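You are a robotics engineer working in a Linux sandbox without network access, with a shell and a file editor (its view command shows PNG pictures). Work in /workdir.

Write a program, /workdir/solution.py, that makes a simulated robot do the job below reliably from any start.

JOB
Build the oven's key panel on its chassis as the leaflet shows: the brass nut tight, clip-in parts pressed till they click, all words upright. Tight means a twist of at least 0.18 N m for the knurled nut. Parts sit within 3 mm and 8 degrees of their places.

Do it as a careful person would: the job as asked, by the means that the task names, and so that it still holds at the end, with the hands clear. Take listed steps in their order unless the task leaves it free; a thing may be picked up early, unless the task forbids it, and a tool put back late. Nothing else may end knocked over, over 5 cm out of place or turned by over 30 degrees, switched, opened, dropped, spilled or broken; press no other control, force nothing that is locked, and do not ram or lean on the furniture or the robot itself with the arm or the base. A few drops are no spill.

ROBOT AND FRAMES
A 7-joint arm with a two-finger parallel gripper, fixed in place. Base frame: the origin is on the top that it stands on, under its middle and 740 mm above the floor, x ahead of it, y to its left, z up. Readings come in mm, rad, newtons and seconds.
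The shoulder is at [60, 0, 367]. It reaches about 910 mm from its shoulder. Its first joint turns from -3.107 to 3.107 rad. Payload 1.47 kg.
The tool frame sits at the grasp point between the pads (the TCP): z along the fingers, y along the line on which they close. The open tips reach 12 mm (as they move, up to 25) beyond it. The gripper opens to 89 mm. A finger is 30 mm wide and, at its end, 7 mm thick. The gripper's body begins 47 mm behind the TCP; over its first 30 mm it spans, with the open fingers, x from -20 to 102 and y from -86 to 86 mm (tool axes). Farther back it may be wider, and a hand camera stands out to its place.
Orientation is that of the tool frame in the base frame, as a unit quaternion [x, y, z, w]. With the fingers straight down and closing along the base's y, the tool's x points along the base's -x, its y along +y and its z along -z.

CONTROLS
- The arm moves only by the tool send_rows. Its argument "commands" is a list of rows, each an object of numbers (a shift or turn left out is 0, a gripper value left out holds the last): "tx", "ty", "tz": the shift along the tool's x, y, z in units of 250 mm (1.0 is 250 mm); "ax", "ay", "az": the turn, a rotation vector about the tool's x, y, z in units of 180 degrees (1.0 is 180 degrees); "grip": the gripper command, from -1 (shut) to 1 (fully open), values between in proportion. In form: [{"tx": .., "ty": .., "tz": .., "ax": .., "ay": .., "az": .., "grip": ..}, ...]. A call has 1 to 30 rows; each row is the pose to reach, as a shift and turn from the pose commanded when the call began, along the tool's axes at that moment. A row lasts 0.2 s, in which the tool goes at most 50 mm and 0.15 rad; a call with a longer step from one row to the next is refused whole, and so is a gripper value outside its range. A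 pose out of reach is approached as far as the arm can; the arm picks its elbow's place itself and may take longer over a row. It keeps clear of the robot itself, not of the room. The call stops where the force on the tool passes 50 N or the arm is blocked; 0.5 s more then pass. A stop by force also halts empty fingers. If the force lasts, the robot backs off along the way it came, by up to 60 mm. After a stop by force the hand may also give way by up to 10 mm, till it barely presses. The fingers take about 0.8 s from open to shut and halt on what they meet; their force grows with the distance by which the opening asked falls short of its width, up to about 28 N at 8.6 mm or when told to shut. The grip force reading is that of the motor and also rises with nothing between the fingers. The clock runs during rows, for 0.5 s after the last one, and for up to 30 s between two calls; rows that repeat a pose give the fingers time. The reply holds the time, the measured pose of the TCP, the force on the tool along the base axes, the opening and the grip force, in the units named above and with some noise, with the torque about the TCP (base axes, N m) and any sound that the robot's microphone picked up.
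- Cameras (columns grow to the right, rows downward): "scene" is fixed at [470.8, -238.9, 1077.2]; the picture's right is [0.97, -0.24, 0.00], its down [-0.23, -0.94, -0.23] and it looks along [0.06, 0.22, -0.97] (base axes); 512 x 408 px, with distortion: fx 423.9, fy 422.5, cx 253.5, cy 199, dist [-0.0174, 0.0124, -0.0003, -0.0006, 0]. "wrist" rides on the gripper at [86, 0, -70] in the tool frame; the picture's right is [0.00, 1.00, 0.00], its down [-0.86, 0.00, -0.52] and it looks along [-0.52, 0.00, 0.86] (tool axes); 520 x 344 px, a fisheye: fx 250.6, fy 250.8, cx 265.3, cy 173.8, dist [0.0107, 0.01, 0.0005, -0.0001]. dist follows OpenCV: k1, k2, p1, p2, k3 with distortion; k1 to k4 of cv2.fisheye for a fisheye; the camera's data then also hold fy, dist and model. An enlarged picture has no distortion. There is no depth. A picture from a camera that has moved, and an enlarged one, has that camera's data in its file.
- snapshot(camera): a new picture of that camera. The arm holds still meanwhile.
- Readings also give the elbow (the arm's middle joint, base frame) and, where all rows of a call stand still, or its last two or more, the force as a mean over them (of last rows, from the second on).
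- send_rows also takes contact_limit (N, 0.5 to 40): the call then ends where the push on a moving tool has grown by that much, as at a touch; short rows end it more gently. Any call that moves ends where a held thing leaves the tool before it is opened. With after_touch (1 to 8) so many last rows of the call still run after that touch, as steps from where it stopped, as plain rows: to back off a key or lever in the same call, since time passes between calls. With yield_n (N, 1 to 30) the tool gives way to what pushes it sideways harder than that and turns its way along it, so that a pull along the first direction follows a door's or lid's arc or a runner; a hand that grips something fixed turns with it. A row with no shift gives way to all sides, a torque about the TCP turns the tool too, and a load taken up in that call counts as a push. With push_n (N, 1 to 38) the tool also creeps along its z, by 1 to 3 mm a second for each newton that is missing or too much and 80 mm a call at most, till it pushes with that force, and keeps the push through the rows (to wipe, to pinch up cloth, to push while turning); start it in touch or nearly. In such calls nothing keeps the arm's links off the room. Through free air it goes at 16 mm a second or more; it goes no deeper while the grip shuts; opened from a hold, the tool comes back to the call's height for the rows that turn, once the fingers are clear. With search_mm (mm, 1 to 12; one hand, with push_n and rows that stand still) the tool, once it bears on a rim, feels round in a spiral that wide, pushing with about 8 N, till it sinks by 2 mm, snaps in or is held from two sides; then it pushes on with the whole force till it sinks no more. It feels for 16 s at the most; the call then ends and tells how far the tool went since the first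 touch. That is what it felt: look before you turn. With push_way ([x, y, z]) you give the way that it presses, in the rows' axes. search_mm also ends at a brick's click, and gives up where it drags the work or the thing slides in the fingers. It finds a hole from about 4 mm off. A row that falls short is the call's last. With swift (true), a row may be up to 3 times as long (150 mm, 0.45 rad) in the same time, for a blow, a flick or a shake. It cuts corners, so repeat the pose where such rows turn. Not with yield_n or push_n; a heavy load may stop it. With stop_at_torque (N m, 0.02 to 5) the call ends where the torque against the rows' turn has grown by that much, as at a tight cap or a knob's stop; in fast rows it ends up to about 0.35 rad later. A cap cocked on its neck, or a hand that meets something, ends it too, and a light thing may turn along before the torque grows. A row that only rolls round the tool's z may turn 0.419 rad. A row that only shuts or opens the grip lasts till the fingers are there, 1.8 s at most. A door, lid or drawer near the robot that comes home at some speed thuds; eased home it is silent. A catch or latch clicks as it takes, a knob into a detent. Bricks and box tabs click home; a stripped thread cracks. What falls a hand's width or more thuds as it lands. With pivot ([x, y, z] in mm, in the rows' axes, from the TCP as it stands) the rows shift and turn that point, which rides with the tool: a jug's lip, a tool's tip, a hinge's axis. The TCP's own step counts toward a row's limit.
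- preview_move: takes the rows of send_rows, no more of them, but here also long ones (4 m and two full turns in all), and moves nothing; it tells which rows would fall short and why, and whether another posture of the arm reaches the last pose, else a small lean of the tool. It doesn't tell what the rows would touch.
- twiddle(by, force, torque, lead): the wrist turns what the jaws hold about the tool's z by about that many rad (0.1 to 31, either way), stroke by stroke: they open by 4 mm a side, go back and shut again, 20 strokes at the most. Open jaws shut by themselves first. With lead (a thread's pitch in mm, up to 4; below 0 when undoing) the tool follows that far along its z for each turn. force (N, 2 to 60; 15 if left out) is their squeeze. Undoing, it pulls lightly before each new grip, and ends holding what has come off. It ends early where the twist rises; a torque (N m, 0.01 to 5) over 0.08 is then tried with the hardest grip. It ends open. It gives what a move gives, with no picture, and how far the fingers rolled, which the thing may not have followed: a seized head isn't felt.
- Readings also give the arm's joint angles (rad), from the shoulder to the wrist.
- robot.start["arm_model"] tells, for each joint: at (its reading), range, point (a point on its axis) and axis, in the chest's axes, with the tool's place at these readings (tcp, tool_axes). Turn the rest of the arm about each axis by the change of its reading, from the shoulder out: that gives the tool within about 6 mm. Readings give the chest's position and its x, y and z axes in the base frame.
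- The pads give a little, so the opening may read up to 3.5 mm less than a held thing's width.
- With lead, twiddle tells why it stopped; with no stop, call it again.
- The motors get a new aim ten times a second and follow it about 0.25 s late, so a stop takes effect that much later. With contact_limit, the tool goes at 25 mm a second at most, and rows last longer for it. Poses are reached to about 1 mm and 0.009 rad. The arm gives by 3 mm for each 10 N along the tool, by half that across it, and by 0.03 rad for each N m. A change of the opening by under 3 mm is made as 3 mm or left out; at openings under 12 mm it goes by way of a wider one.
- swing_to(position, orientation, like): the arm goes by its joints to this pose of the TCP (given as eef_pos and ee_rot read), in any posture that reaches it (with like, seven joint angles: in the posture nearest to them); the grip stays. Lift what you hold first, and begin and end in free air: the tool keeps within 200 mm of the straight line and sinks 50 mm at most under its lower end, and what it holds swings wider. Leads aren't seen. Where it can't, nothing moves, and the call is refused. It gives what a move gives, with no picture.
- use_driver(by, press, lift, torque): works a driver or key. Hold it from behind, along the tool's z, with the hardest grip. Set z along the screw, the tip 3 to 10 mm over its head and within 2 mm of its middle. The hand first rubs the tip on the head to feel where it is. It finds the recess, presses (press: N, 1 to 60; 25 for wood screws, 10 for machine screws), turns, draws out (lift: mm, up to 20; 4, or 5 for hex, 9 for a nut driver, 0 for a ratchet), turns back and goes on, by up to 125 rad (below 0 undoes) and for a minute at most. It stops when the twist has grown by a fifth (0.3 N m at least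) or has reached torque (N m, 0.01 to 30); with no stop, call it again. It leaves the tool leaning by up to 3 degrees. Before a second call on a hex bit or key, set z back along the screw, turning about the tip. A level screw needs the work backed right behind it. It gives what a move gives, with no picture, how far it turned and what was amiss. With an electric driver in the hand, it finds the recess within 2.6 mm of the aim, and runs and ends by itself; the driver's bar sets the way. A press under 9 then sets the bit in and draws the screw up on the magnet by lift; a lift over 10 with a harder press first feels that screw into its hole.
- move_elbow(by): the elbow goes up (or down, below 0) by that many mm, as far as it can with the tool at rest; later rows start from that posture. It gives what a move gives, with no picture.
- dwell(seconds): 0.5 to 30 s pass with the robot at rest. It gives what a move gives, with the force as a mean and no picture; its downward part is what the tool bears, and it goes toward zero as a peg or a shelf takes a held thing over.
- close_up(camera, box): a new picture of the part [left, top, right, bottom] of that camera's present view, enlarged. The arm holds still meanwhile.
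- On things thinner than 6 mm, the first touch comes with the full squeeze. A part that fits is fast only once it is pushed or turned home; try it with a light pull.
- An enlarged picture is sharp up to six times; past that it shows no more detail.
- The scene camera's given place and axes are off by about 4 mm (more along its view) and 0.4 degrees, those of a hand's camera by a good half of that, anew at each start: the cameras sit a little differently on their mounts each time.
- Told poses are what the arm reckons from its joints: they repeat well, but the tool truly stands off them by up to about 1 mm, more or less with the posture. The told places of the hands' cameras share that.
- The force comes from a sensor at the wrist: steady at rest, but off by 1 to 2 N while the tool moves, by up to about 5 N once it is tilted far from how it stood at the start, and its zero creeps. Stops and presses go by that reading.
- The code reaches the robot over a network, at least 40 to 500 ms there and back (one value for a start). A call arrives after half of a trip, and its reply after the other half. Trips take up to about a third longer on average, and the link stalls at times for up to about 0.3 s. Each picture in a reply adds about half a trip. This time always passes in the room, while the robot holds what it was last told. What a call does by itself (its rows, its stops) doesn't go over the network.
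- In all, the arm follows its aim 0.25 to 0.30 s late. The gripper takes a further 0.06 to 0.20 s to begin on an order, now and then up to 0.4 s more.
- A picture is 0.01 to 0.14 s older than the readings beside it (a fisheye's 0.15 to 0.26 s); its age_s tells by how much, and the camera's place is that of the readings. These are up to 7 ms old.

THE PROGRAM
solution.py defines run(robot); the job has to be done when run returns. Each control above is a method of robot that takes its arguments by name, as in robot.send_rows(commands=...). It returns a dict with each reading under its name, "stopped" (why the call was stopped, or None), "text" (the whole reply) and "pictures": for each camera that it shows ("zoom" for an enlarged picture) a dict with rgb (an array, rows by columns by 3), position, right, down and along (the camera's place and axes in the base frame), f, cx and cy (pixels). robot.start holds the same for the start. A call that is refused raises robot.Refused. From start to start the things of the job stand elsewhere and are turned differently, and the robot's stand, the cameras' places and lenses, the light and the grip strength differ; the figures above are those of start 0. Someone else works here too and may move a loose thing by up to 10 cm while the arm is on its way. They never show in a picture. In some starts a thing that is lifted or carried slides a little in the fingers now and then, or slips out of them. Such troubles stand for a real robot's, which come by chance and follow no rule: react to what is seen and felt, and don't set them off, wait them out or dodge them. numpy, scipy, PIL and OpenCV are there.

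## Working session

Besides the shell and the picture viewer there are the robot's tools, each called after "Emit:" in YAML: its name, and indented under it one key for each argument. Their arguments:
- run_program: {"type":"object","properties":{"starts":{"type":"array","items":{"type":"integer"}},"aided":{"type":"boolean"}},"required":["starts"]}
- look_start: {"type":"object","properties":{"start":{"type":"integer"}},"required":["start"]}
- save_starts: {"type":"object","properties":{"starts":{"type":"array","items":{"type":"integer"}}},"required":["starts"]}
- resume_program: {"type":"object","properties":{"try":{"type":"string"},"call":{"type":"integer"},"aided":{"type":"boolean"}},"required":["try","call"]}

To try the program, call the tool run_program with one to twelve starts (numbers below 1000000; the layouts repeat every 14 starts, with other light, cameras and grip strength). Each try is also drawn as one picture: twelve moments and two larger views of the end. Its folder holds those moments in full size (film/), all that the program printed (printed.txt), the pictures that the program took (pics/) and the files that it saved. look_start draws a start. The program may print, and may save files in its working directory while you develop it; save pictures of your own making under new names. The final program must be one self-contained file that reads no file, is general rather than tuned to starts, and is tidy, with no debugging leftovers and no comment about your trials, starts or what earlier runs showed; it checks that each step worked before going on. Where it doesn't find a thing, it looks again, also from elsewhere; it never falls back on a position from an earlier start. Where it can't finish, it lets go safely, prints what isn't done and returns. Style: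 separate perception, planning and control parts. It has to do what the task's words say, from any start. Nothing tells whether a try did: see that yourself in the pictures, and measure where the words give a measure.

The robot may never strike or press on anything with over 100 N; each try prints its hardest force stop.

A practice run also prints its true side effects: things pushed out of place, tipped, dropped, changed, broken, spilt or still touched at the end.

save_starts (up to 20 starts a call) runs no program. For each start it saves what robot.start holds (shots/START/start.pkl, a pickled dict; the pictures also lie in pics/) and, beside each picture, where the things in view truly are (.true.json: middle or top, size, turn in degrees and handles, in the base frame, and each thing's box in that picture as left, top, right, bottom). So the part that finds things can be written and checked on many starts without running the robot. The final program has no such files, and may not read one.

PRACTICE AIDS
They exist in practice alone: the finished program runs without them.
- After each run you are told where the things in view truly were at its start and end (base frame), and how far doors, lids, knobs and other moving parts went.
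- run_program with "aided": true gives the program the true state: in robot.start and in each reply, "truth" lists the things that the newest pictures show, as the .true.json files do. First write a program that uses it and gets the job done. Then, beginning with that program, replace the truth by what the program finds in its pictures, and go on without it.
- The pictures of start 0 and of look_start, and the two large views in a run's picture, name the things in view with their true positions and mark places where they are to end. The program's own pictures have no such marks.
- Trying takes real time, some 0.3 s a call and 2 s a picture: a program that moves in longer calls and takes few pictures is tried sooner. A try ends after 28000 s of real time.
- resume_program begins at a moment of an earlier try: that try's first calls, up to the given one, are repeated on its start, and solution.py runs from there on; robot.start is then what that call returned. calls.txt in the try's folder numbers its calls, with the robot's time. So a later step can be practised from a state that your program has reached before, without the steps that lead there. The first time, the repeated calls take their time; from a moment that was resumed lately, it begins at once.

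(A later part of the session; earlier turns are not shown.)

```bash
cd /workdir && cat src/50_kinematics.py src/52_plan.py
```

```text
# =============================================================================
# Planning: what the arm reaches, what the hand would meet, and how to take a part
# =============================================================================

class Kinematics:
    """The arm's joints, from the model that the robot gives at the start."""

    # Joint angles to start from, and the joint that keeps its angle. The first posture has the elbow up. Two turn
    # the wrist outward, which lets the hand come close to the robot's stand, and two swing the elbow aside.
    POSTURES = [((0, 0.4, 0, 2.0, 0, 0.8, 0), 2), ((0, 0.4, 0, 2.9, 2.5, 0.1, 0), 4), ((0, 0.4, 0, 2.9, -2.5, 0.1, 0), 4),
                ((0, 0.4, 0.7, 2.0, 0, 0.8, 0), 2), ((0, 0.4, -0.7, 2.0, 0, 0.8, 0), 2)]

    def __init__(self, start):
        model = start["arm_model"]
        chest = pose(start["chest position"])
        chest[:3, :3] = np.transpose(start["chest axes"])
        self.zero, self.limits = np.array(model["at"]), np.array(model["range"])
        self.points, self.axes = apply(chest, model["point"]), unit(model["axis"]) @ chest[:3, :3].T
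        self.tool = pose(apply(chest, model["tcp"]))
        self.tool[:3, :3] = chest[:3, :3] @ Rotation.from_matrix(np.transpose(model["tool_axes"])).as_matrix()

    def forward(self, joints):
        """Tool poses, joint points and joint axes for rows of joint angles."""
        T = np.tile(np.eye(4), (len(joints), 1, 1))
        points, axes = [], []
        for point, axis, angle in zip(self.points, self.axes, (joints - self.zero).T):
            points.append(T[:, :3, :3] @ point + T[:, :3, 3])
            axes.append(T[:, :3, :3] @ axis)
            step = np.tile(np.eye(4), (len(joints), 1, 1))
            step[:, :3, :3] = Rotation.from_rotvec(angle[:, None] * axis).as_matrix()
            step[:, :3, 3] = point - step[:, :3, :3] @ point
            T = T @ step
        return T @ self.tool, np.stack(points, 1), np.stack(axes, 1)

    def solve(self, goals, posture=0):
        """Joint angles for tool poses in one of the postures, and whether each is reached with something to spare."""
        goals = np.reshape(goals, (-1, 4, 4))
        wrist = goals[:, :3, 3] - 200 * goals[:, :3, 2] - self.points[0]
        seed, kept = self.POSTURES[posture]
        joints = np.tile(np.array(seed, float), (len(goals), 1))
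        azimuth = np.arctan2(wrist[:, 1], wrist[:, 0])
        joints[:, 0] = azimuth - 0.7 * joints[:, 2]
        joints[:, 6] = wrap(azimuth - joints[:, 4] - np.arctan2(goals[:, 1, 1], goals[:, 0, 1]) + np.pi / 2)
        joints, within = self.follow(goals, joints, kept)
        return joints, within & (np.abs(joints[:, 1] - seed[1]) < (0.6 if kept == 4 else 1.6))

    def follow(self, goals, joints, kept=None):
        """Like solve, but from given joint angles."""
        joints, free = joints.copy(), np.arange(7) != kept
        for _ in range(30):
            tools, points, axes = self.forward(joints)
            turn = Rotation.from_matrix(goals[:, :3, :3] @ tools[:, :3, :3].transpose(0, 2, 1)).as_rotvec()
            miss = np.c_[goals[:, :3, 3] - tools[:, :3, 3], 300 * turn]
            if np.abs(miss).max() < 0.05:
                break
            slopes = np.concatenate([np.cross(axes, tools[:, None, :3, 3] - points), 300 * axes], 2)[:, free]
            step = np.linalg.solve(slopes @ slopes.transpose(0, 2, 1) + 100 * np.eye(free.sum()), slopes @ miss[..., None])[..., 0]
            joints[:, free] += step / np.maximum(np.abs(step).max(1, keepdims=True) / 0.5, 1)
        joints[:, 6] = wrap(joints[:, 6])
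        shoulder, elbow, wrist = points[:, 1], points[:, 3], points[:, 5]
        length = lambda v: np.linalg.norm(v, axis=1)
        spare = length(elbow - shoulder) + length(wrist - elbow) - length(wrist - shoulder)
        within = ((joints > self.limits[:, 0] + 0.08) & (joints < self.limits[:, 1] - 0.08)).all(1)
        return joints, within & (length(miss) < 1.0) & (spare > 8)

    def trace(self, path, joints):
        """Joint angles along a path of tool poses, with the elbow up where it can be; None where the arm can't follow."""
        rows = [joints]
        for goal in path:
            for seed, kept in ((rows[-1] * (1, 1, 0.8, 1, 1, 1, 1), 2), (rows[-1], None)):
                (angles,), (within,) = self.follow(goal[None], seed[None], kept)
                if within and np.abs(angles - rows[-1]).max() < 0.6:
                    rows.append(angles)
                    break
            else:
                return None
        return np.array(rows[1:])


STANDOFF = 75.0    # how far back along the fingers a reach begins and ends
CARRY_HEIGHT = 30.0    # of a carried part over the table; the tallest loose part passes under it


def clearance(things, points, pads, reach=12.0, floor=True):
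    """For each row of points, how far it keeps from the things, less each point's pad; reach at the most."""
    pads = np.broadcast_to(pads, points.shape[:-1])
    gaps = np.minimum(points[..., 2] - pads + 3.0 if floor else pads + reach, reach)
    grow, low, high = reach + pads.max(), points.min((0, 1)), points.max((0, 1))
    for shape, place in things:
        corners = apply(place, box_corners(*shape.bounds))
        first, last = corners.min(0) - grow, corners.max(0) + grow
        if (first < high).all() and (last > low).all():
            near = points[..., 2] < last[2]
            near[near] = ((points[near] > first) & (points[near] < last)).all(-1)
            if near.any():
                gaps[near] = np.minimum(gaps[near], shape.gap(apply(inverse(place), points[near])) - pads[near])
    return gaps.min(-1)


@lru_cache(maxsize=None)
def hand_points(opening, step):
    """Points over the hand, each with the room that it needs."""
    fingers, palm = finger_shape(opening).skin(step), palm_shape(opening).skin(20.0)
    return np.r_[fingers, palm], np.r_[np.zeros(len(fingers)), np.full(len(palm), 4.0)]


@lru_cache(maxsize=None)
def tip_points(opening):
    """Points round the ends of the fingers."""
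    sides = (opening / 2, opening / 2 + 7, -opening / 2, -opening / 2 - 7)
    return np.array(list(itertools.product(np.linspace(-15, 15, 7), sides, [tip_reach(opening)])))


def carried(tools, points):
    return points @ tools[:, :3, :3].transpose(0, 2, 1) + tools[:, None, :3, 3]


def backed(tool, by):
    return tool @ pose((0, 0, -by))


@dataclass
class Grasp:
    place: np.ndarray            # the part's pose
    hold: np.ndarray             # the tool's pose in the part's frame
    widths: tuple                # the least and the most that the shut jaws may read
    opening: float
    direct: bool                 # the part can be fitted as it is held
    cost: float
    landing: tuple = (np.eye(4), np.eye(4))    # on a spot of the table: its pose as it is let go, and as it comes to lie
    joints: np.ndarray = None    # of the arm at the standoff

    @property
    def tool(self):
        return self.place @ self.hold


def hold_on(body, across, pitch, offset, tips):
    """A hold across the body's width (0) or length (1), or None where the pads would get too little of it."""
    width, length = body.size[1 - across], body.size[across]
    turn = tool_pose((0, 0, 0), across * np.pi / 2, pitch)
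    tip = tip_reach(width)
    height = tips - apply(turn, [(-15, 0, tip), (15, 0, tip)])[:, 2].min()
    pad = apply(turn, list(itertools.product(np.arange(-14, 15.0), [0], tip - np.arange(2.5, 25)))) + height * UP
    pad = pad[pad[:, 2] < body.deck][:, [across, 2]]
    if len(pad) == 0:
        return None
    middle = pad[:, 0].mean() - offset
    bite = pad[np.abs(pad[:, 0] - middle) < (1.5 if body.round else length / 2 - 2)]
    if len(bite) < (8 if body.round else 24) or np.ptp(bite[:, 1]) < 2.0:
        return None
    return shifted(turn, height * UP - middle * heading(across * np.pi / 2))


def settled(hold):
    """A hold as it is once the pads have turned the part square to them and centred it."""
    hold = flat_pose(0, 0, 0, -wrap(np.arctan2(hold[1, 1], hold[0, 1]), np.pi / 2)) @ hold
    return hold @ pose((0, inverse(hold)[1, 3] + 4 * hold[2, 1], 0))


@lru_cache(maxsize=None)
def holds_for(body):
    """The ways to hold a body: (hold, least and most width between the pads, whether it suits the fitting, cost)."""
    holds = []
    heights = sorted({body.tips, 2.0, max(body.deck - 5.5, 2.0)})
    for across, pitch, offset, tips in itertools.product(
            (0,) if body.round else (0, 1), (0, 15, 25, 35, 45, 55, -12, -20), (0, -4, 4, -8, 8, -12, 12, -16, 16), heights):
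        width, hold = body.size[1 - across], hold_on(body, across, np.radians(pitch), offset, tips)
        if hold is None or width > FULL_OPENING - 4:
            continue
        suits = across == 0 and pitch == 0 and abs(offset) <= 4 and tips >= body.tips
        cost = 0.3 * abs(offset) + abs(pitch) / 12 + 0.5 * across + (0.4 * (tips - body.tips) if suits else 0.15 * tips)
        holds.append((hold, (width, width), suits, cost))
        if offset == 0 and tips == 2.0 and width > 20:
            holds += [(*askew, False, cost + extra) for *askew, extra in askew_holds(body, hold, width)]
    return holds


def askew_holds(body, hold, width):
    """For tight corners: the hand leans towards one finger, or is turned against the part's sides."""
    tip = tip_reach(width)
    for lean, twist in itertools.product(np.radians((0, 7, -7)), np.radians((0,) if body.round else (0, 15, -15, 30, -30))):
        span = (width + 30 * abs(np.sin(twist))) / np.cos(twist) + 12 * abs(lean)
        if (lean or twist) and span < FULL_OPENING - 4 and (span * abs(np.sin(twist)) + 30 < max(body.size[:2]) or not twist):
            leaning = shifted(hold @ pose((0, 0, tip), (lean, 0, 0)) @ pose((0, 0, -tip)), abs(lean) * (span / 2 + 10) * UP)
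            yield flat_pose(0, 0, 0, twist) @ leaning, (width, span), 40 * abs(lean) + 12 * abs(twist)


def landings(body, held):
    """Ways to put down a body that lies so in the tool frame: (its pose as it is let go, as it comes to lie, cost).

    It may be let go on an edge, if it is sure to fall from there on one of its faces.
    """
    for pitch in np.radians(np.arange(-30, 63, 4)):
        let_go = body.on_ground(tool_pose((0, 0, 0), 0, pitch) @ held)
        lying = body.on_face(let_go)
        rising = np.abs(let_go[2, :3])
        _, beside, face = np.argsort(rising)
        tilt, tipping = np.arccos(min(rising[face], 1.0)), np.arctan2(body.size[beside], body.size[face])
        if tilt < np.clip(tipping - 0.11, 0.06, 0.6):
            quarter_turns = 1 - round(lying[2, 2])
            yield let_go, lying, 25 * quarter_turns + 8 * (tilt / tipping) ** 2 + 4 * tilt + 2 * abs(pitch)


def rescues(body, place, axis, side):
    """Grasps of a body that lies any way round, with the jaws closing along one of its axes."""
    width, across = body.size[axis], side * place[:3, axis]
    face = body.centre + grid(max(body.size) * 0.6, 1.0, np.delete(np.eye(3), axis, 0))
    face = face[np.all([body.solid.gap(face + np.eye(3)[axis] * by * (width / 2 - 0.3)) < 0 for by in (-1, 1)], axis=0)]
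    if len(face) == 0 or width > FULL_OPENING - 4:
        return
    for pitch in np.radians(np.arange(-25, 58, 5)):
        turn = tool_pose(apply(place, body.centre), np.arctan2(across[0], -across[1]), 0, -np.arcsin(across[2]))
        turn = turn @ pose(turn=(0, pitch, 0))
        held = inverse(turn) @ place
        contact = apply(held, face)[:, ::2]
        tips = np.array(list(itertools.product(np.arange(-18, 19, 2.0), contact[:, 1].min() + 4.5 * 1.12 ** np.arange(15))))
        from_tips = contact - tips[:, None]
        bite = ((np.abs(from_tips[..., 0]) < 14) & (from_tips[..., 1] < -2.5)).sum(1)
        corners = np.insert(tips, 1, 0, axis=1)[:, None] + box_corners((-15, -width / 2 - 9, 0), (15, width / 2 + 9, 0))[::2]
        costs, ways = np.full(len(tips), np.inf), [None] * len(tips)
        for *landing, cost in landings(body, held):
            better = (apply(landing[0] @ inverse(held), corners)[..., 2].min(1) > 1.0) & (cost < costs)
            costs[better], ways = cost, [landing if new else old for new, old in zip(better, ways)]
        costs += 100 / np.maximum(bite, 1) + 0.05 * np.abs(tips[:, 0]) + 2 * abs(pitch) + 4 * abs(across[2])
        for index in np.nonzero((bite >= 10) & (apply(turn, corners)[..., 2].min(1) > 1.2) & (costs < np.inf))[0]:
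            hold = inverse(held) @ pose((tips[index, 0], 0, tips[index, 1] - tip_reach(width)))
            for gap, gap_cost in ((4, 0), (2, 1.5)):
                yield Grasp(place, hold, (width, width + 1), min(width + 2 * gap, FULL_OPENING), False, costs[index] + gap_cost, ways[index])


class Planner:
    REGRASP_COST = 10.0

    def __init__(self, kinematics, scene):
        self.kinematics, self.scene = kinematics, scene

    def hand_room(self, tool, opening, things, backs=(0, 12, 28, 50, STANDOFF)):
        """The least clearance of the hand on its way along the fingers to a pose."""
        points, pads = hand_points(round(opening), 3.5)
        return clearance(things, carried(np.array([backed(tool, by) for by in backs]), points), pads).min()

    def arm_room(self, joints, opening, things, load=()):
        """The clearance of the hand, its load and the forearm for rows of joint angles."""
        tools, centres, _ = self.kinematics.forward(joints)
        points, pads = hand_points(round(opening), 8.0)
        points, pads = np.r_[points, np.reshape(load, (-1, 3))], np.r_[pads, np.zeros(len(load))]
        ends = [centres[:, 3], centres[:, 5], tools[:, :3, 3] - 150 * tools[:, :3, 2]]
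        links = np.stack([a + (b - a) * share for a, b in zip(ends, ends[1:]) for share in (0.25, 0.5, 0.75, 1)], 1)
        return np.minimum(clearance(things, carried(tools, points), pads), clearance(things, links, np.full(8, 55.0)))

    def reachable(self, tools):
        """Joint angles at the standoffs of tool poses, and the first posture (or -1) that gets from there to each pose."""
        ends = np.reshape([(backed(tool, STANDOFF), tool) for tool in tools], (-1, 2, 4, 4))
        found, postures = np.zeros((len(ends), 7)), np.full(len(ends), -1)
        for posture, (_, kept) in enumerate(self.kinematics.POSTURES):
            left = (postures < 0) & (np.linalg.norm(ends[:, 1, :2, 3], axis=1) < (330 if kept == 4 else 760 if posture else np.inf))
            if left.any():
                joints, within = self.kinematics.solve(ends[left], posture)
                found[left] = joints[::2]
                postures[left] = np.where(within[::2] & within[1::2] & (np.abs(joints[::2] - joints[1::2]).max(1) < 1.0), posture, -1)
        return found, postures

    def suits_seat(self, part, hold, width):
        """Whether a part held so can be put home and let go."""
        tool = self.scene.seat(part) @ hold
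        return self.hand_room(tool, width + RELEASE, self.scene.things(part), (0,)) > 0.6

    def grasps(self, part, place):
        """Every grasp of a part at a pose, before the room and the arm's reach are considered."""
        body = part.body
        if not stands(place):
            for turn, axis, side in itertools.product(np.arange(0, np.pi, np.pi / 12) if body.round else (0,), range(3), (1, -1)):
                turned = body.tidied(place) @ flat_pose(0, 0, 0, turn)
                if abs(turned[2, axis]) < 0.55 and not (body.round and (axis == 0 or axis == 2 and turn)):
                    yield from rescues(body, turned, axis, side)
            return
        turns = np.arange(0, 2 * np.pi, np.pi / 12) - yaw_of(place) if body.round else (0, np.pi)
        for hold, widths, suits, cost in holds_for(body):
            suits = suits and self.suits_seat(part, hold, widths[0])
            for turn, (gap, gap_cost) in itertools.product(turns, ((5, 0), (3, 0.7), (1.8, 2))):
                turned = flat_pose(0, 0, 0, turn)
                direct = suits and not (part.worded and turn)
                frames = (place, turned @ hold) if part.worded else (place @ turned, hold)
                yield Grasp(*frames, widths, min(widths[1] + 2 * gap, FULL_OPENING), direct,
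                            cost + gap_cost + self.REGRASP_COST * (not direct))

    def grasp(self, part, joints_now, biases=()):
        """The best grasp of a loose part; biases are (tool pose, cost) pairs for grasps that are turned like that pose."""
        things, best = self.scene.things(part), None
        grasps = list(self.grasps(part, self.scene.loose[part]))
        for grasp, (tool, cost) in itertools.product(grasps, biases):
            grasp.cost += cost * (np.vdot(tool[:3, :3], grasp.tool[:3, :3]) > 1 + 2 * np.cos(0.2))
        grasps.sort(key=lambda grasp: grasp.cost)
        for first in range(0, len(grasps), 150):
            if best and grasps[first].cost > best.cost:
                break
            tips = np.array([apply(grasp.tool, tip_points(round(grasp.opening))) for grasp in grasps[first:first + 150]])
            batch = list(itertools.compress(grasps[first:first + 150], clearance(things, tips, 0.0, 2.0) > 0.8))
            for grasp, joints, posture in zip(batch, *self.reachable([grasp.tool for grasp in batch])):
                grasp.joints = joints
                grasp.cost += 0.5 * np.abs(joints - joints_now).max() + (posture > 0) * (2 + self.REGRASP_COST * grasp.direct)
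                grasp.direct &= posture == 0
                if posture < 0 or (best and grasp.cost >= best.cost) or self.hand_room(grasp.tool, grasp.opening, things, (0,)) < 0.8:
                    continue
                room = min(self.hand_room(grasp.tool, grasp.opening, things), self.arm_room(joints[None], grasp.opening, things)[0])
                grasp.cost += max(4.0 - room, 0) ** 2
                if room > 0.8 and (not best or grasp.cost < best.cost):
                    best = grasp
        return best

    def rest_spots(self, part, grasp, near):
        """Free spots of the table where a held part can be set down and then taken the way it is fitted, the best first."""
        scene, (let_go, lying) = self.scene, grasp.landing
        things, radius = scene.things(part), np.hypot(*part.body.size[:2]) / 2
        spots = apply(scene.chassis, list(itertools.product(np.arange(-270, 271, 15.0), np.arange(-165, 141, 15.0), [0]))) * (1, 1, 0)
        room = clearance(things, spots[:, None] + UP * [[6], [106]], np.zeros(2), 200.0, floor=False) - radius
        across = np.sign(apply(inverse(scene.chassis), spots)[:, 0]) != np.sign(apply(inverse(scene.chassis), near)[0])
        costs = np.linalg.norm(spots - near, axis=1) / 100 + 2 * across - np.minimum(room, 35) / 12
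        following = sorted(self.grasps(part, lying), key=lambda grasp: grasp.cost)[:1 if stands(lying) else 12]
        turns = yaw_of(grasp.tool) - yaw_of(let_go @ grasp.hold) + np.radians([0, 30, -30, 60, -60, 90, -90, 120, -120, 150, -150, 180])
        for index in [index for index in np.argsort(costs) if room[index] > 10 and scene.from_edge(spots[index]) > 60]:
            frames = [flat_pose(*spots[index], turn) for turn in turns]
            tools = np.array([[frame @ let_go @ grasp.hold] + [frame @ after.tool for after in following] for frame in frames])
            joints, postures = (values.reshape(tools.shape[:2] + values.shape[1:]) for values in self.reachable(tools.reshape(-1, 4, 4)))
            free = lambda i, j, opening: (postures[i, j] == 0 and self.hand_room(tools[i, j], opening, things) > 4
                                          and self.arm_room(joints[i, j][None], opening, things)[0] > 4)
            for i, frame in enumerate(frames):
                if free(i, 0, grasp.widths[1] + 10) and any(free(i, j + 1, after.opening) for j, after in enumerate(following)):
                    yield frame
                    break

    def vias(self, part, start, goal):
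        """Points to go by, the best first: ways that are short and pass little over things or along the table's edge."""
        vias = apply(self.scene.chassis, list(itertools.product(np.arange(-300, 301, 25.0), np.arange(-175, 151, 25.0), [0])))
        vias = np.r_[vias, [(start + goal) / 2]] * (1, 1, 0)
        shares, costs = (np.arange(10)[:, None] + 0.5) / 10, 0
        for end in (start * (1, 1, 0), goal * (1, 1, 0)):
            points = (vias[:, None] + shares * (end - vias[:, None])).reshape(-1, 3)
            gaps = clearance(self.scene.things(part), points[:, None] + UP * [[6], [85]], part.body.size[1] / 2, floor=False)
            risk = 2.5 * np.clip(1 - gaps / 12, 0, 1) + 4 * np.clip(1 - self.scene.from_edge(points) / 70, 0, 1)
            costs = costs + np.linalg.norm(end - vias, axis=1) * (1 + risk.reshape(len(vias), -1).mean(1))
        for _ in range(6):
            via = vias[np.argmin(costs)]
            costs = costs + 1000 * (np.linalg.norm(vias - via, axis=1) < 55)
            yield via

    def low_path(self, part, grasp, start, via, goal, turn, at_via):
        """Tool poses that take a held part by a via just over what stands on the way, turning it before or at the via."""
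        body, centre = part.body, lambda place: apply(place, part.body.centre) * (1, 1, 0)
        tilt = turn_of(inverse(start) @ flat_pose(0, 0, 0, -turn) @ goal)
        stops = [(centre(start), 0), (via, 0 if at_via else 1), (via, 1), (centre(goal), 1)]
        places = [start]
        for (a, first), (b, last) in zip(stops, stops[1:]):
            count = int(np.ceil(max(np.linalg.norm(b - a) / 24, (last - first) * (abs(turn) + np.linalg.norm(tilt)) / 0.135)))
            for share in np.arange(1, count + 1) / max(count, 1):
                done = first + share * (last - first)
                lying = body.on_ground(flat_pose(0, 0, 0, done * turn) @ start @ pose(turn=done * tilt))
                places.append(shifted(lying, a + share * (b - a) + CARRY_HEIGHT * UP))
        places[0] = shifted(body.on_ground(start), centre(start) + CARRY_HEIGHT * UP)
        points = np.r_[body.skin(), apply(grasp.hold, hand_points(round(grasp.widths[0]), 8.0)[0])]
        lifts = np.arange(0, 56, 5.0)
        tried = carried(np.array([shifted(place, lift * UP) for place in places for lift in lifts]), points)
        clear = clearance(self.scene.things(part, fixtures=False), tried, 0.0, floor=False).reshape(len(places), -1) > 7.5
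        needed = ndimage.maximum_filter1d(np.where(clear.any(1), lifts[np.argmax(clear, 1)], lifts[-1]), 3)
        needed[0], needed[-1] = max(needed[0], start[2, 3] - places[0][2, 3]), max(needed[-1], goal[2, 3] - places[-1][2, 3])
        return np.array([shifted(place, lift * UP) @ grasp.hold for place, lift in zip(places, needed)] + [goal @ grasp.hold])

    def carry(self, part, grasp, joints, start, goal):
        """A low path for a held part that the arm can follow from its present joint angles, or None."""
        things, load = self.scene.things(part), apply(inverse(grasp.hold), part.body.skin())
        turn = wrap(np.arctan2(*(goal @ grasp.hold)[1::-1, 1]) - np.arctan2(*(start @ grasp.hold)[1::-1, 1]))
        for via, at_via in itertools.product(self.vias(part, start[:3, 3], goal[:3, 3]), (False, True)):
            for way in (turn, turn - 2 * np.pi * np.sign(turn)):
                path = self.low_path(part, grasp, start, via, goal, way, at_via)
                angles = self.kinematics.trace(path, joints)
                if angles is not None:
                    room = self.arm_room(np.r_[joints[None], angles], grasp.widths[0], things, load)
                    if room[1:-1].min() > min(room[0] - 1, 5):
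                        return path
                    break
        return None

    def raised(self, joints):
        """Joint angles for a few places above the tool, drawn more and more towards the middle of the arm's reach."""
        tool = self.kinematics.forward(joints[None])[0][0]
        out = np.r_[tool[:2, 3] - self.kinematics.points[0, :2], 0]
        goals = [shifted(tool, up * UP + unit(out) * np.clip(470 - np.linalg.norm(out), -by, by))
                 for up, by in ((60, 0), (90, 50), (130, 110), (220, 200))]
        found, within = self.kinematics.follow(np.array(goals), np.tile(joints, (len(goals), 1)))
        return [[]] + [[angles] for angles in found[within]]

    def route(self, start, goal, opening, things, load=()):
        """Rows of joint angles that lead from the start to the goal, clear of the things."""
        middle = list(self.kinematics.solve(tool_pose(apply(self.scene.chassis, (0, -60, 280)), 0.0))[0])
        ways = [first + between + last for between in ([], middle) for first in self.raised(start) for last in self.raised(goal)]
        best = (-6.0, None)
        for way in sorted(ways, key=len):
            ends = np.array([start, *way, goal])
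            path = np.concatenate([np.linspace(a, b, int(np.abs(b - a).max() / 0.06) + 2) for a, b in zip(ends, ends[1:])])
            room = self.arm_room(path, opening, things, load)
            spare = room.min() - min(room[0], room[-1], 10.0)
            if spare > best[0] and room.min() > min(room[0], room[-1], 0.0) - 1:
                best = (spare, ends[1:])
            if spare > -1.0:
                break
        return best[1]
```

```bash
cd /workdir && cat src/70_arm.py src/72_survey.py
```

```text
# =============================================================================
# Control: the arm
# =============================================================================

class Setback(Exception):
    """A step did not go as planned; it may be tried again."""


class Impasse(Exception):
    """The job can't be taken further."""


class Arm:
    """The robot's controls, with a record of the commanded pose that rows start from."""

    # How far the tool gives for each newton, along the axes outward from the robot, sideways and up.
    GIVE = np.array([[0.64, 0, 0.28], [0, 0.6, 0], [0.28, 0, 0.53]])

    def __init__(self, robot):
        self.robot, self.reading = robot, robot.start
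        self.kinematics = Kinematics(robot.start)
        self.aim = self.tool
        self.lens = View(robot.start["pictures"]["wrist"])
        self.mount = inverse(self.tool) @ self.lens.told
        self.correction = np.eye(4)
        self.tare = np.zeros(3)
        self.heard = []

    @property
    def tool(self):
        return pose(self.reading["eef_pos"], Rotation.from_quat(self.reading["ee_rot"]).as_rotvec())

    @property
    def opening(self):
        return self.reading["opening"]

    @property
    def joints(self):
        return np.array(self.reading["joint angles"])

    @property
    def force(self):
        return np.array(self.reading["wrist_force"]) - self.tare

    def call(self, control, **arguments):
        try:
            reply = getattr(self.robot, control)(**arguments)
        except self.robot.Refused as refusal:
            raise Setback(f"{control} was refused: {refusal}") from None
        if "eef_pos" in reply:
            self.reading = reply
        self.heard += re.findall(r"snap|click|pop|thud|crack", " ".join(re.findall(r"heard: (.*)", reply["text"])))
        return reply

    def poses(self, goals, step):
        """Poses that lead in short straight steps from the commanded one through the goals."""
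        for here, goal in zip((self.aim, *goals), goals):
            change = inverse(here) @ goal
            shift, turn = change[:3, 3], turn_of(change)
            count = int(max(1, np.ceil(np.linalg.norm(shift) / step), np.ceil(np.linalg.norm(turn) / 0.14)))
            yield from (here @ pose(shift * k / count, turn * k / count) for k in range(1, count + 1))

    def row(self, goal, opening):
        change = inverse(self.aim) @ goal
        row = dict(zip(("tx", "ty", "tz", "ax", "ay", "az"), np.r_[change[:3, 3] / 250, turn_of(change) / np.pi].tolist()))
        return row if opening is None else dict(row, grip=float(np.clip(2 * opening / FULL_OPENING - 1, -1, 1)))

    def move(self, *goals, opening=None, step=45.0, hold=0, **options):
        """Go through the goals, or stay, while the jaws go to an opening; returns whether the tool got there."""
        poses = list(self.poses(goals or (self.aim,), step))
        poses += poses[-1:] * hold
        for first in range(0, len(poses), 30):
            some = poses[first:first + 30]
            reply = self.call("send_rows", commands=[self.row(goal, opening) for goal in some], **options)
            if reply["stopped"] or "out of reach" in reply["text"]:
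                self.aim = self.tool
                return False
            self.aim = some[-1]
        return True

    def feel(self, goal):
        """Go slowly towards a pose; returns whether the tool touched something on the way."""
        self.tare = np.array(self.reading["wrist_force"])
        return not self.move(goal, step=2.0, contact_limit=4)

    def press(self, force):
        """Bear straight down on what the tool touches with about this force, and with none sideways."""
        x, y = self.tool[:2, 3] - self.kinematics.points[0, :2]
        axes = flat_pose(0, 0, 0, np.arctan2(y, x))[:3, :3]
        self.move(shifted(self.aim, axes @ self.GIVE @ axes.T @ (self.force - force * UP)), step=1.6, hold=1)

    def swing(self, joints):
        """Go by the joints, in a straight line; in shorter legs where the robot refuses the whole way."""
        for _ in range(10):
            start = self.joints
            for share in (1.0, 0.5, 0.25, 0.7, 0.35, 0.12):
                leg = start + share * (joints - start)
                goal = self.kinematics.forward(leg[None])[0][0]
                try:
                    reply = self.call("swing_to", position=goal[:3, 3].tolist(), like=leg.tolist(),
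                                      orientation=Rotation.from_matrix(goal[:3, :3]).as_quat().tolist())
                except Setback:
                    continue
                self.aim = self.tool if reply["stopped"] else goal
                if reply["stopped"]:
                    raise Setback(f"the arm was stopped on its way: {reply['stopped']}")
                if share == 1.0:
                    return
                break
            else:
                path = self.kinematics.forward(np.linspace(start, start + 0.25 * (joints - start), 5))[0]
                self.move(*path[1:], step=25)
        raise Setback("the arm found no way there")

    def camera_at(self, position, yaw, pitch):
        """The tool pose that puts the hand camera at a place; the angles are in degrees."""
        turn = tool_pose((0, 0, 0), np.radians(yaw), np.radians(pitch))
        return shifted(turn, np.array(position) - apply(turn, self.mount[:3, 3]))

    def camera_on(self, point, distance, yaw, pitch):
        """The tool pose that aims the hand camera at a point."""
        along = (self.camera_at(point, yaw, pitch) @ self.mount)[:3, 2]
        return self.camera_at(point - distance * along, yaw, pitch)

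    def rest(self):
        self.call("dwell", seconds=0.5)

    def look(self, points=None):
        """A picture from the hand camera: the whole view, or an enlargement that holds these points."""
        if points is None:
            picture = self.call("snapshot", camera="wrist")["pictures"]["wrist"]
        else:
            pixels = self.lens.pixels(apply(inverse(self.tool @ self.mount @ self.correction), points))
            middle, half = (pixels.max(0) + pixels.min(0)) / 2, np.maximum(np.ptp(pixels, axis=0) / 2, 40)
            middle = np.clip(middle, 20, self.lens.size - 20)
            box = np.r_[np.maximum(middle - half, 0), np.minimum(middle + half, self.lens.size - 1)]
            picture = self.call("close_up", camera="wrist", box=[int(value) for value in np.round(box)])["pictures"]["zoom"]
        return View(picture, self.correction, [(finger_shape(self.opening), self.tool)])


class Surveyor:
    """Moves the hand camera about and keeps the scene up to date."""

    def __init__(self, arm, parts):
        self.arm, self.parts = arm, parts
        self.scene = self.planner = None
        self.last_seen = {}    # poses of the parts that had to be looked for

    @property
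    def wanted(self):
        return [part for part in self.parts if not self.scene or part not in self.scene.fitted]

    def travel(self, joints, held=None, hold=None):
        """Swing to joint angles by a way that is clear of all that is known."""
        load = apply(inverse(hold), held.body.skin()) if held else ()
        way = self.planner.route(self.arm.joints, joints, self.arm.opening, self.scene.things(held), load)
        if way is None:
            raise Setback("no clear way was found")
        for stop in way:
            self.arm.swing(stop)

    def go(self, tool):
        """Take the empty hand to a pose and let it settle; returns whether it can get there."""
        joints, within = self.arm.kinematics.solve(tool)
        if not within[0] or (self.planner and self.planner.arm_room(joints, self.arm.opening, self.scene.things())[0] < 8):
            return False
        self.travel(joints[0]) if self.planner else self.arm.swing(joints[0])
        self.arm.rest()
        return True

    def find_bench(self):
        """Find the chassis and the two sheets from high above, and calibrate the hand camera on the chassis."""
        arm = self.arm
        arm.move(shifted(arm.aim, 80 * UP), opening=FULL_OPENING)
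        for x, y in ((600, -20), (560, 180), (560, -220), (700, 0)):
            if self.go(arm.camera_at((x, y, 480), 0, 12)):
                overview = arm.look()
                chassis = find_chassis(CHASSIS, overview)
                if chassis.score * chassis.seen > 0.35:
                    break
        else:
            raise Impasse("the chassis was not found")
        self.go(arm.camera_at(apply(chassis.pose, (100, 60, 425)), np.degrees(yaw_of(chassis.pose)) + 90, 35))
        behind = arm.look()
        self.scene = Scene(chassis.pose, table_colour(overview, chassis.pose), table_edge(overview, chassis.pose),
                           self.fixtures(behind, chassis.pose))
        self.planner = Planner(arm.kinematics, self.scene)
        views = []
        for yaw, y in ((90, 50), (150, 0), (0, 90), (-90, -60), (0, -90)):
            if self.go(chassis.pose @ tool_pose((0, y, 90), np.radians(yaw))):
                views.append(arm.look(apply(chassis.pose, [(x, np.clip(y + by, -135, 135), 0) for x in (-50, 50) for by in (-70, 70)])))
        arm.correction, fit = calibrate(CHASSIS, views, chassis.pose)
        behind.pose = behind.told @ arm.correction
        self.scene.chassis, self.scene.fixtures = fit.pose, self.fixtures(behind, fit.pose)

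    @staticmethod
    def fixtures(view, chassis):
        return [(ROBOT_STAND, np.eye(4))] + [(sheet[0], find_sheet(sheet, view, chassis, []).pose) for sheet in SHEETS]

    def scan(self, region, parts):
        """Sightings of parts that stand in a region (x0, y0, x1, y1) of the table."""
        x0, y0, x1, y1 = region
        view = self.arm.look(np.array([(x, y, 0) for x in (x0, x1) for y in (y0, y1)]))
        covers = [(CHASSIS, self.scene.chassis)] + self.scene.fixtures
        return find_parts(view, parts, self.scene, covers, (x0 - 40, y0 - 40, x1 + 40, y1 + 40))

    def survey(self, asides=(0, 90, -90)):
        """Look the whole table over for the parts that are not fitted yet; again from the sides while one is in doubt."""
        wanted, y, sightings = self.wanted, self.scene.chassis[1, 3], []
        self.arm.move(opening=FULL_OPENING)
        for aside in asides:
            for camera_x, x0, x1, pitch in ((330, 60, 340, 0), (420, 270, 550, 15), (640, 480, 760, 15), (800, 690, 970, 20)):
                if self.go(self.arm.camera_at((camera_x, y + aside, 450), 0, pitch)):
                    sightings += self.scan((x0, y - 270, x1, y + 30), wanted) + self.scan((x0, y - 10, x1, y + 290), wanted)
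            found = assign(sightings)
            if all(part in found and found[part].sure for part in wanted):
                break
        self.scene.loose = {part: sighting.pose for part, sighting in found.items()}
        return found

    def scan_round(self, part, point):
        """A sighting of a part that stands on the table not far from a point, or None."""
        x, y, _ = point
        if not self.go(self.arm.camera_at((np.clip(x + 60, 330, 800), y, 420), 0, 18 if x > 300 else 0)):
            return None
        known = [Sighting(other, place, 0.6, True) for other, place in self.scene.loose.items() if other.body is part.body]
        return assign(known + self.scan((x - 130, y - 130, x + 130, y + 130), [part, *self.scene.loose])).get(part)

    def hunt(self, part, point, reach=60):
        """A sighting of a part that lies any way round near a point, from views on up to four sides, or None."""
        point, margin, views = np.r_[point[:2], 18.0], 0.3 * max(part.body.size), []
        for side in (-90, 0, 90, 180):
            for pitch, turn in itertools.product((-6, 10, 24, 45), (0, 25, -25)):
                if self.go(self.arm.camera_on(point, 215, side + turn, pitch)):
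                    views.append(self.arm.look(point + grid(72 + margin, 12)))
                    break
        if len(views) < 2:
            return None
        sighting = find_fallen(part, views, point, reach + margin, self.scene)
        centre = apply(sighting.pose, part.body.centre)
        if reach > 25 and sighting.quality > 0.25 and np.linalg.norm((centre - point)[:2]) > (55 if sighting.quality > 0.7 else 25):
            return self.hunt(part, centre, 25) or sighting
        return sighting

    def searches(self, part, last, fallen):
        """Ever wider looks for a part: round its last place, all over the table, and on the chassis."""
        standing = lambda sighting: sighting if sighting and sighting.sure else None
        if last is not None:
            if not fallen:
                yield standing(self.scan_round(part, last[:3, 3]))
            yield self.hunt(part, last[:3, 3])
        seen = self.survey((0, 90)).get(part)
        if seen:
            yield self.hunt(part, seen.pose[:3, 3], 25) if fallen or not seen.sure else seen
        around = [] if last is None else [last[:3, 3] + 100 * heading(turn) for turn in np.arange(6) * np.pi / 3]
        for point in around + [apply(self.scene.chassis, (0, y, 0)) for y in (-85, 0, 85)]:
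            yield self.hunt(part, point)

    def look_for(self, part, fallen):
        """Find a part again that is not where it was; returns whether its print was read."""
        last = self.last_seen[part] = self.scene.loose.pop(part, self.last_seen.get(part))
        best = None
        self.arm.move(opening=FULL_OPENING)
        for sighting in self.searches(part, last, fallen):
            best = sighting if sighting and (not best or sighting.quality > best.quality) else best
            if best and best.quality > 0.5:
                break
        if not best or best.quality < 0.33:
            raise Impasse(f"the {part.name} was not found")
        # The nut's two ends look alike: it is taken to lie the way round that it was left.
        other_way = part.joint == "thread" and last is not None and last[:3, 2] @ best.pose[:3, 2] < -0.5
        self.scene.loose[part] = best.pose @ part.body.flip if other_way else best.pose
        return best.legible
```

```bash
cd /workdir && cat src/74_fit.py
```

```text
class Fitter:
    """Takes the parts one by one and fits them."""

    NEAR = 27.0     # how far short of a grasp the hand stops for a look
    HOVER = 9.0     # how far above its guides a part is held for a look
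    TRIES = 24      # how often a part may be taken, set down or sought
    # Where a part is tried, in mm from its place, while it stands on the rim of its guides.
    SIDESTEPS = ((0, 0), (1.3, 0), (-1.3, 0), (0, 1.1), (0, -1.1), (2.6, 0), (-2.6, 0))

    def __init__(self, arm, surveyor):
        self.arm, self.surveyor, self.scene, self.planner = arm, surveyor, surveyor.scene, surveyor.planner
        self.grasp = None        # of the part in the hand
        self.as_taken = None     # its place and a view of it as the jaws shut
        self.doubt = None        # "moved" or "fallen", where the part in work has to be looked for
        self.read = False        # its print was read when it was last looked for
        self.tight = False       # the nut has taken its torque
        self.failed = []         # tool poses of the grasps that were tried on it in vain

    def fit(self, part):
        """Bring a part home, starting over after a setback."""
        self.doubt, self.read, self.failed = None, False, []
        for _ in range(self.TRIES):
            try:
                self.advance(part)
            except Setback as setback:
                print(f"{part.name}: {setback}")
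                if self.grasp and not self.holds():
                    self.release(part, self.arm.tool @ inverse(self.grasp.hold), "fallen")
                self.withdraw(part)
            if part in self.scene.fitted:
                return
        if self.holds():
            self.give_up(part)
        raise Impasse(f"the {part.name} could not be fitted")

    def advance(self, part):
        """Do the next thing that a part needs."""
        if self.grasp:
            self.set_down(part)
        elif self.doubt or part not in self.scene.loose:
            self.read, self.doubt = self.surveyor.look_for(part, self.doubt == "fallen"), None
        elif self.scene.in_guides(part) and (part.joint != "thread" or self.tight):
            self.finish(part)
        elif self.take(part) and self.grasp.direct:
            self.insert(part, self.line_up(part))

    def holds(self):
        return self.grasp is not None and self.grasp.widths[0] - 4 < self.arm.opening < self.grasp.widths[1] + 1.5

    def check_hold(self):
        if not self.holds():
            raise Setback("it slipped out of the fingers")

    def release(self, part, place, doubt=None):
        """Note that a part is out of the hand, and about where."""
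        self.grasp, self.scene.loose[part], self.doubt, self.read = None, place, doubt, False

    def withdraw(self, part):
        """Take a low hand straight up, or back along the fingers where that has more room."""
        arm, things = self.arm, self.scene.things(part)
        if arm.tool[2, 3] < 125:
            ways = (shifted(arm.aim, STANDOFF * UP), backed(arm.aim, STANDOFF))
            arm.move(max(ways, key=lambda tool: self.planner.hand_room(tool, arm.opening, things, (0,))), step=20)

    def give_up(self, part):
        """Free the hand: on a free spot if it can, or else on what is under it."""
        try:
            self.set_down(part)
        except Setback:
            self.arm.feel(shifted(self.arm.aim, (12 - self.arm.tool[2, 3]) * UP))
            self.arm.move(opening=min(self.arm.opening + RELEASE, FULL_OPENING))

    def sight(self, part):
        """A close look at a part that stands on the table; where it is another of its build, the two trade places."""
        scene, guess = self.scene, self.scene.loose[part]
        view = self.arm.look(apply(guess, part.body.corners(14)))
        kin = [part] + [other for other in self.surveyor.wanted if other.body is part.body and other is not part]
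        sighting = sight_standing(kin, view, guess, scene.table, scene.things(part))
        if sighting.quality < 0.3:
            self.doubt = "moved"
            raise Setback("it is not where it was seen")
        if not (sighting.legible or self.read):
            self.doubt = "fallen"
            raise Setback("its print can't be read")
        if sighting.part is not part:
            scene.loose[part] = scene.loose.get(sighting.part, guess)
        scene.loose[sighting.part] = sighting.pose
        return sighting.part is part

    def take(self, part):
        """Pick a part up; returns False where a close look shows that it has to be reached in another way."""
        arm, biases = self.arm, [(tool, 6.0) for tool in self.failed]
        grasp = planned = self.planner.grasp(part, arm.joints, biases)
        if planned is None:
            self.doubt = "fallen"
            raise Setback("no way to take it was found")
        self.failed.append(planned.tool)
        if planned.opening < arm.opening - 3:
            arm.move(opening=planned.opening)
        self.surveyor.travel(planned.joints)
        arm.move(backed(planned.tool, self.NEAR), opening=planned.opening, hold=2)
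        if stands(planned.place):
            grasp = self.sight(part) and self.planner.grasp(part, arm.joints, biases + [(planned.tool, -4.0)])
        taken = bool(grasp) and angle_between(planned.tool, grasp.tool) < 0.3
        if taken:
            self.close_on(part, grasp)
        else:
            arm.move(backed(planned.tool, STANDOFF), step=25)
        self.failed.pop()
        return taken

    def close_on(self, part, grasp):
        """Go the last stretch to a grasp, shut the jaws and lift the part a little."""
        arm = self.arm
        if arm.move(backed(grasp.tool, self.NEAR - 2), grasp.tool, opening=grasp.opening, step=5, contact_limit=5):
            arm.move(opening=0)
            self.grasp = grasp
        if not self.holds():
            arm.move(opening=grasp.opening)
            self.release(part, grasp.place, "fallen" if len(self.failed) > 1 or not stands(grasp.place) else None)
            raise Setback("the jaws did not get it")
        del self.scene.loose[part]
        if stands(grasp.place):
            grasp.hold = settled(inverse(grasp.place) @ arm.tool)
        if grasp.direct:
            place = arm.tool @ inverse(grasp.hold)
            self.as_taken = (place, arm.look(apply(place, part.body.corners(8))))
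        arm.move(shifted(arm.aim, 15 * UP), step=8)
        self.check_hold()

    def carry(self, part, goal):
        """Take the held part to a pose: low, so that it would not fall far, or by a swing where there is no such way."""
        arm, hold = self.arm, self.grasp.hold
        for _ in range(2):
            path = self.planner.carry(part, self.grasp, arm.joints, arm.aim @ inverse(hold), goal)
            arrived = path is not None and arm.move(path[0], *path[:-1], path[-2], path[-1], hold=2)
            if path is not None and not self.holds():
                stop = np.argmin(np.linalg.norm(path[:, :3, 3] - arm.tool[:3, 3], axis=1))
                self.release(part, path[max(stop - 2, 0)] @ inverse(hold), "fallen")
            self.check_hold()
            if arrived:
                return
            self.withdraw(part)
            self.check_hold()
        self.surveyor.travel(self.planner.reachable([backed(goal @ hold, -CARRY_HEIGHT)])[0][0], part, hold)
        arm.move(goal @ hold, step=20, hold=2)
        self.check_hold()

    def set_down(self, part):
        """Put the held part on a free spot of the table, upright or a quarter turn nearer to that."""
        arm, grasp, blocked = self.arm, self.grasp, []
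        for spot in self.planner.rest_spots(part, grasp, (arm.aim @ inverse(grasp.hold))[:3, 3] * (1, 1, 0)):
            if any(np.linalg.norm(spot[:3, 3] - point) < 50 for point in blocked):
                continue
            let_go, lying = (spot @ place for place in grasp.landing)
            self.carry(part, shifted(let_go, CARRY_HEIGHT * UP))
            arm.feel(shifted(let_go @ grasp.hold, -8 * UP))
            self.check_hold()
            if self.height(let_go) < 13:
                arm.move(opening=min(grasp.widths[1] + 9, FULL_OPENING))
                self.release(part, lying, None if stands(grasp.place) else "fallen")
                arm.move(backed(arm.aim, STANDOFF), step=25)
                return
            blocked.append(spot[:3, 3])
            arm.move(shifted(arm.aim, 15 * UP))
        raise Setback("no free spot was found to set it down")

    def line_up(self, part):
        """Hold a part over its place, see that it sits in the fingers as it did, and return where its home is."""
        arm, scene, seat = self.arm, self.scene, self.scene.seat(part)
        self.carry(part, shifted(seat, (part.body.entry + self.HOVER) * UP))
        held = arm.tool @ inverse(self.grasp.hold)
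        view = arm.look(np.r_[apply(held, part.body.corners(8)), apply(seat, part.body.corners(22))])
        if has_slid(part.body, *self.as_taken, view):
            raise Setback("it slid in the fingers")
        fit = refine(scene.assembly(), [view], scene.chassis, (0.7, 0.7, 0.1, 0.001, 0.001, 0.001), [(part.body.solid, held)])
        return shifted(seat, np.clip(0.7 * (fit.pose @ inverse(scene.chassis) @ seat - seat)[:3, 3], -0.7, 0.7) * (1, 1, 0))

    def height(self, home):
        """How far the held part is above its home, if it has not slid."""
        return (self.arm.tool @ inverse(self.grasp.hold))[2, 3] - home[2, 3]

    def enter(self, part, home):
        """Lower the held part into its guides with a light push."""
        arm, body = self.arm, part.body
        for x, y in self.SIDESTEPS:
            tool = home @ flat_pose(x, y) @ self.grasp.hold
            arm.move(shifted(tool, (body.entry + 4) * UP), step=5)
            arm.feel(shifted(tool, -3 * UP))
            for _ in range(8):
                before = self.height(home)
                self.check_hold()
                arm.press(7)
                if self.height(home) < body.guided:
                    return
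                if before - self.height(home) < 0.5:
                    break
            arm.press(0)
        raise Setback("it did not go into its guides")

    def click(self, forces):
        """Press harder step by step; returns whether the clip was heard."""
        for force in forces:
            if "snap" not in self.arm.heard:
                self.arm.press(force)
        return "snap" in self.arm.heard

    def let_go(self, part, home):
        arm, tool = self.arm, home @ self.grasp.hold
        arm.press(1)
        arm.move(opening=self.grasp.widths[0] + RELEASE)
        self.release(part, home, "fallen")
        arm.move(shifted(arm.aim, 10 * UP), shifted(tool, 45 * UP), step=15, hold=1)

    def prodding(self, part):
        """The tool pose with the shut finger tips on a part that is home."""
        height, turn = part.body.prod
        return self.scene.chassis @ flat_pose(*part.seat) @ tool_pose((0, 0, height + tip_reach(0)), turn)

    def prod(self, part):
        """Press a part that stands in its guides with the shut finger tips, till it clicks or is felt to be home."""
        arm, tool = self.arm, self.prodding(part)
        arm.heard.clear()
        arm.move(shifted(tool, 45 * UP), shifted(tool, 16 * UP), opening=0, step=12)
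        arm.feel(shifted(tool, -4 * UP))
        clicked = self.click((15, 27, 38, 38))
        arm.press(4)
        level = arm.tool[2, 3] - tool[2, 3]
        arm.move(shifted(tool, 45 * UP), step=15)
        if not clicked and abs(level) > 1.0:
            raise Setback("it did not click")

    def screw(self, part, home):
        """Run the nut down its thread and tighten it."""
        arm, tool, start = self.arm, home @ self.grasp.hold, self.height(home)
        arm.press(2)
        if start < 3:
            self.grasp.hold, self.grasp.landing = part.body.flip @ self.grasp.hold, (part.body.flip, part.body.flip)
            raise Setback("it does not take the thread this way up")
        turned, tight = 0.0, False
        for _ in range(6):
            reply = arm.call("twiddle", by=19.0, force=15, torque=NUT_TORQUE, lead=THREAD_PITCH)
            turned += reply["fingers rolled"]
            arm.aim, tight = arm.tool, "torque" in (reply["stopped"] or "")
            height = start - THREAD_PITCH * turned / (2 * np.pi)
            if tight:
                break
            arm.move(tool_pose(tool[:3, 3] + (max(height, 0) + 0.5) * UP, yaw_of(arm.tool)))
        if tight and height > 2.5:
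            arm.call("twiddle", by=-min(turned + 7, 31), force=40, lead=-THREAD_PITCH)
            arm.aim = arm.tool
            raise Setback("it bound on the thread")
        self.release(part, home, "fallen")
        arm.move(shifted(arm.aim, 45 * UP), step=15, hold=1)
        if not tight:
            raise Setback("it did not come tight")
        self.tight = True

    def insert(self, part, home):
        self.arm.heard.clear()
        self.enter(part, home)
        if part.joint == "thread":
            self.screw(part, home)
        else:
            clicked = part.joint == "rest" or self.click((14, 19, 23, 23))
            self.let_go(part, home)
            if not clicked:
                self.prod(part)
        self.confirm(part)

    def confirm(self, part):
        """See that a part that was let go is on its place."""
        scene, seat = self.scene, self.scene.seat(part)
        view = self.arm.look(apply(seat, part.body.corners(16)))
        fit = refine(part.body.shape, [view], seat, (0.7, 0.7, 0.3, 0.005, 0.005, 0.01), scene.things(part))
        if fit.score < 0.36 or np.linalg.norm((fit.pose - seat)[:3, 3]) > 2.5:
            raise Setback("it is not seen on its place")
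        scene.mark_fitted(part)
        self.arm.move(shifted(self.arm.aim, 30 * UP))

    def finish(self, part):
        """Make sure of a part that was found in its guides."""
        if part.joint == "clip":
            self.doubt = "fallen"
            self.surveyor.travel(self.planner.reachable([self.prodding(part)])[0][0])
            self.prod(part)
            self.withdraw(part)
        self.scene.mark_fitted(part)


def build(arm, surveyor):
    fitter = Fitter(arm, surveyor)
    for part in surveyor.wanted:
        fitter.fit(part)


def run(robot):
    arm = Arm(robot)
    surveyor = Surveyor(arm, leaflet_steps())
    try:
        surveyor.find_bench()
        surveyor.survey()
        build(arm, surveyor)
    except (Setback, Impasse) as reason:
        print(f"Stopped: {reason}")
    arm.move(shifted(arm.aim, max(200 - arm.tool[2, 3], 5) * UP))
    left = [part.name for part in surveyor.wanted]
    print("Not done: " + ", ".join(left) if left else "The key panel is built.")
```

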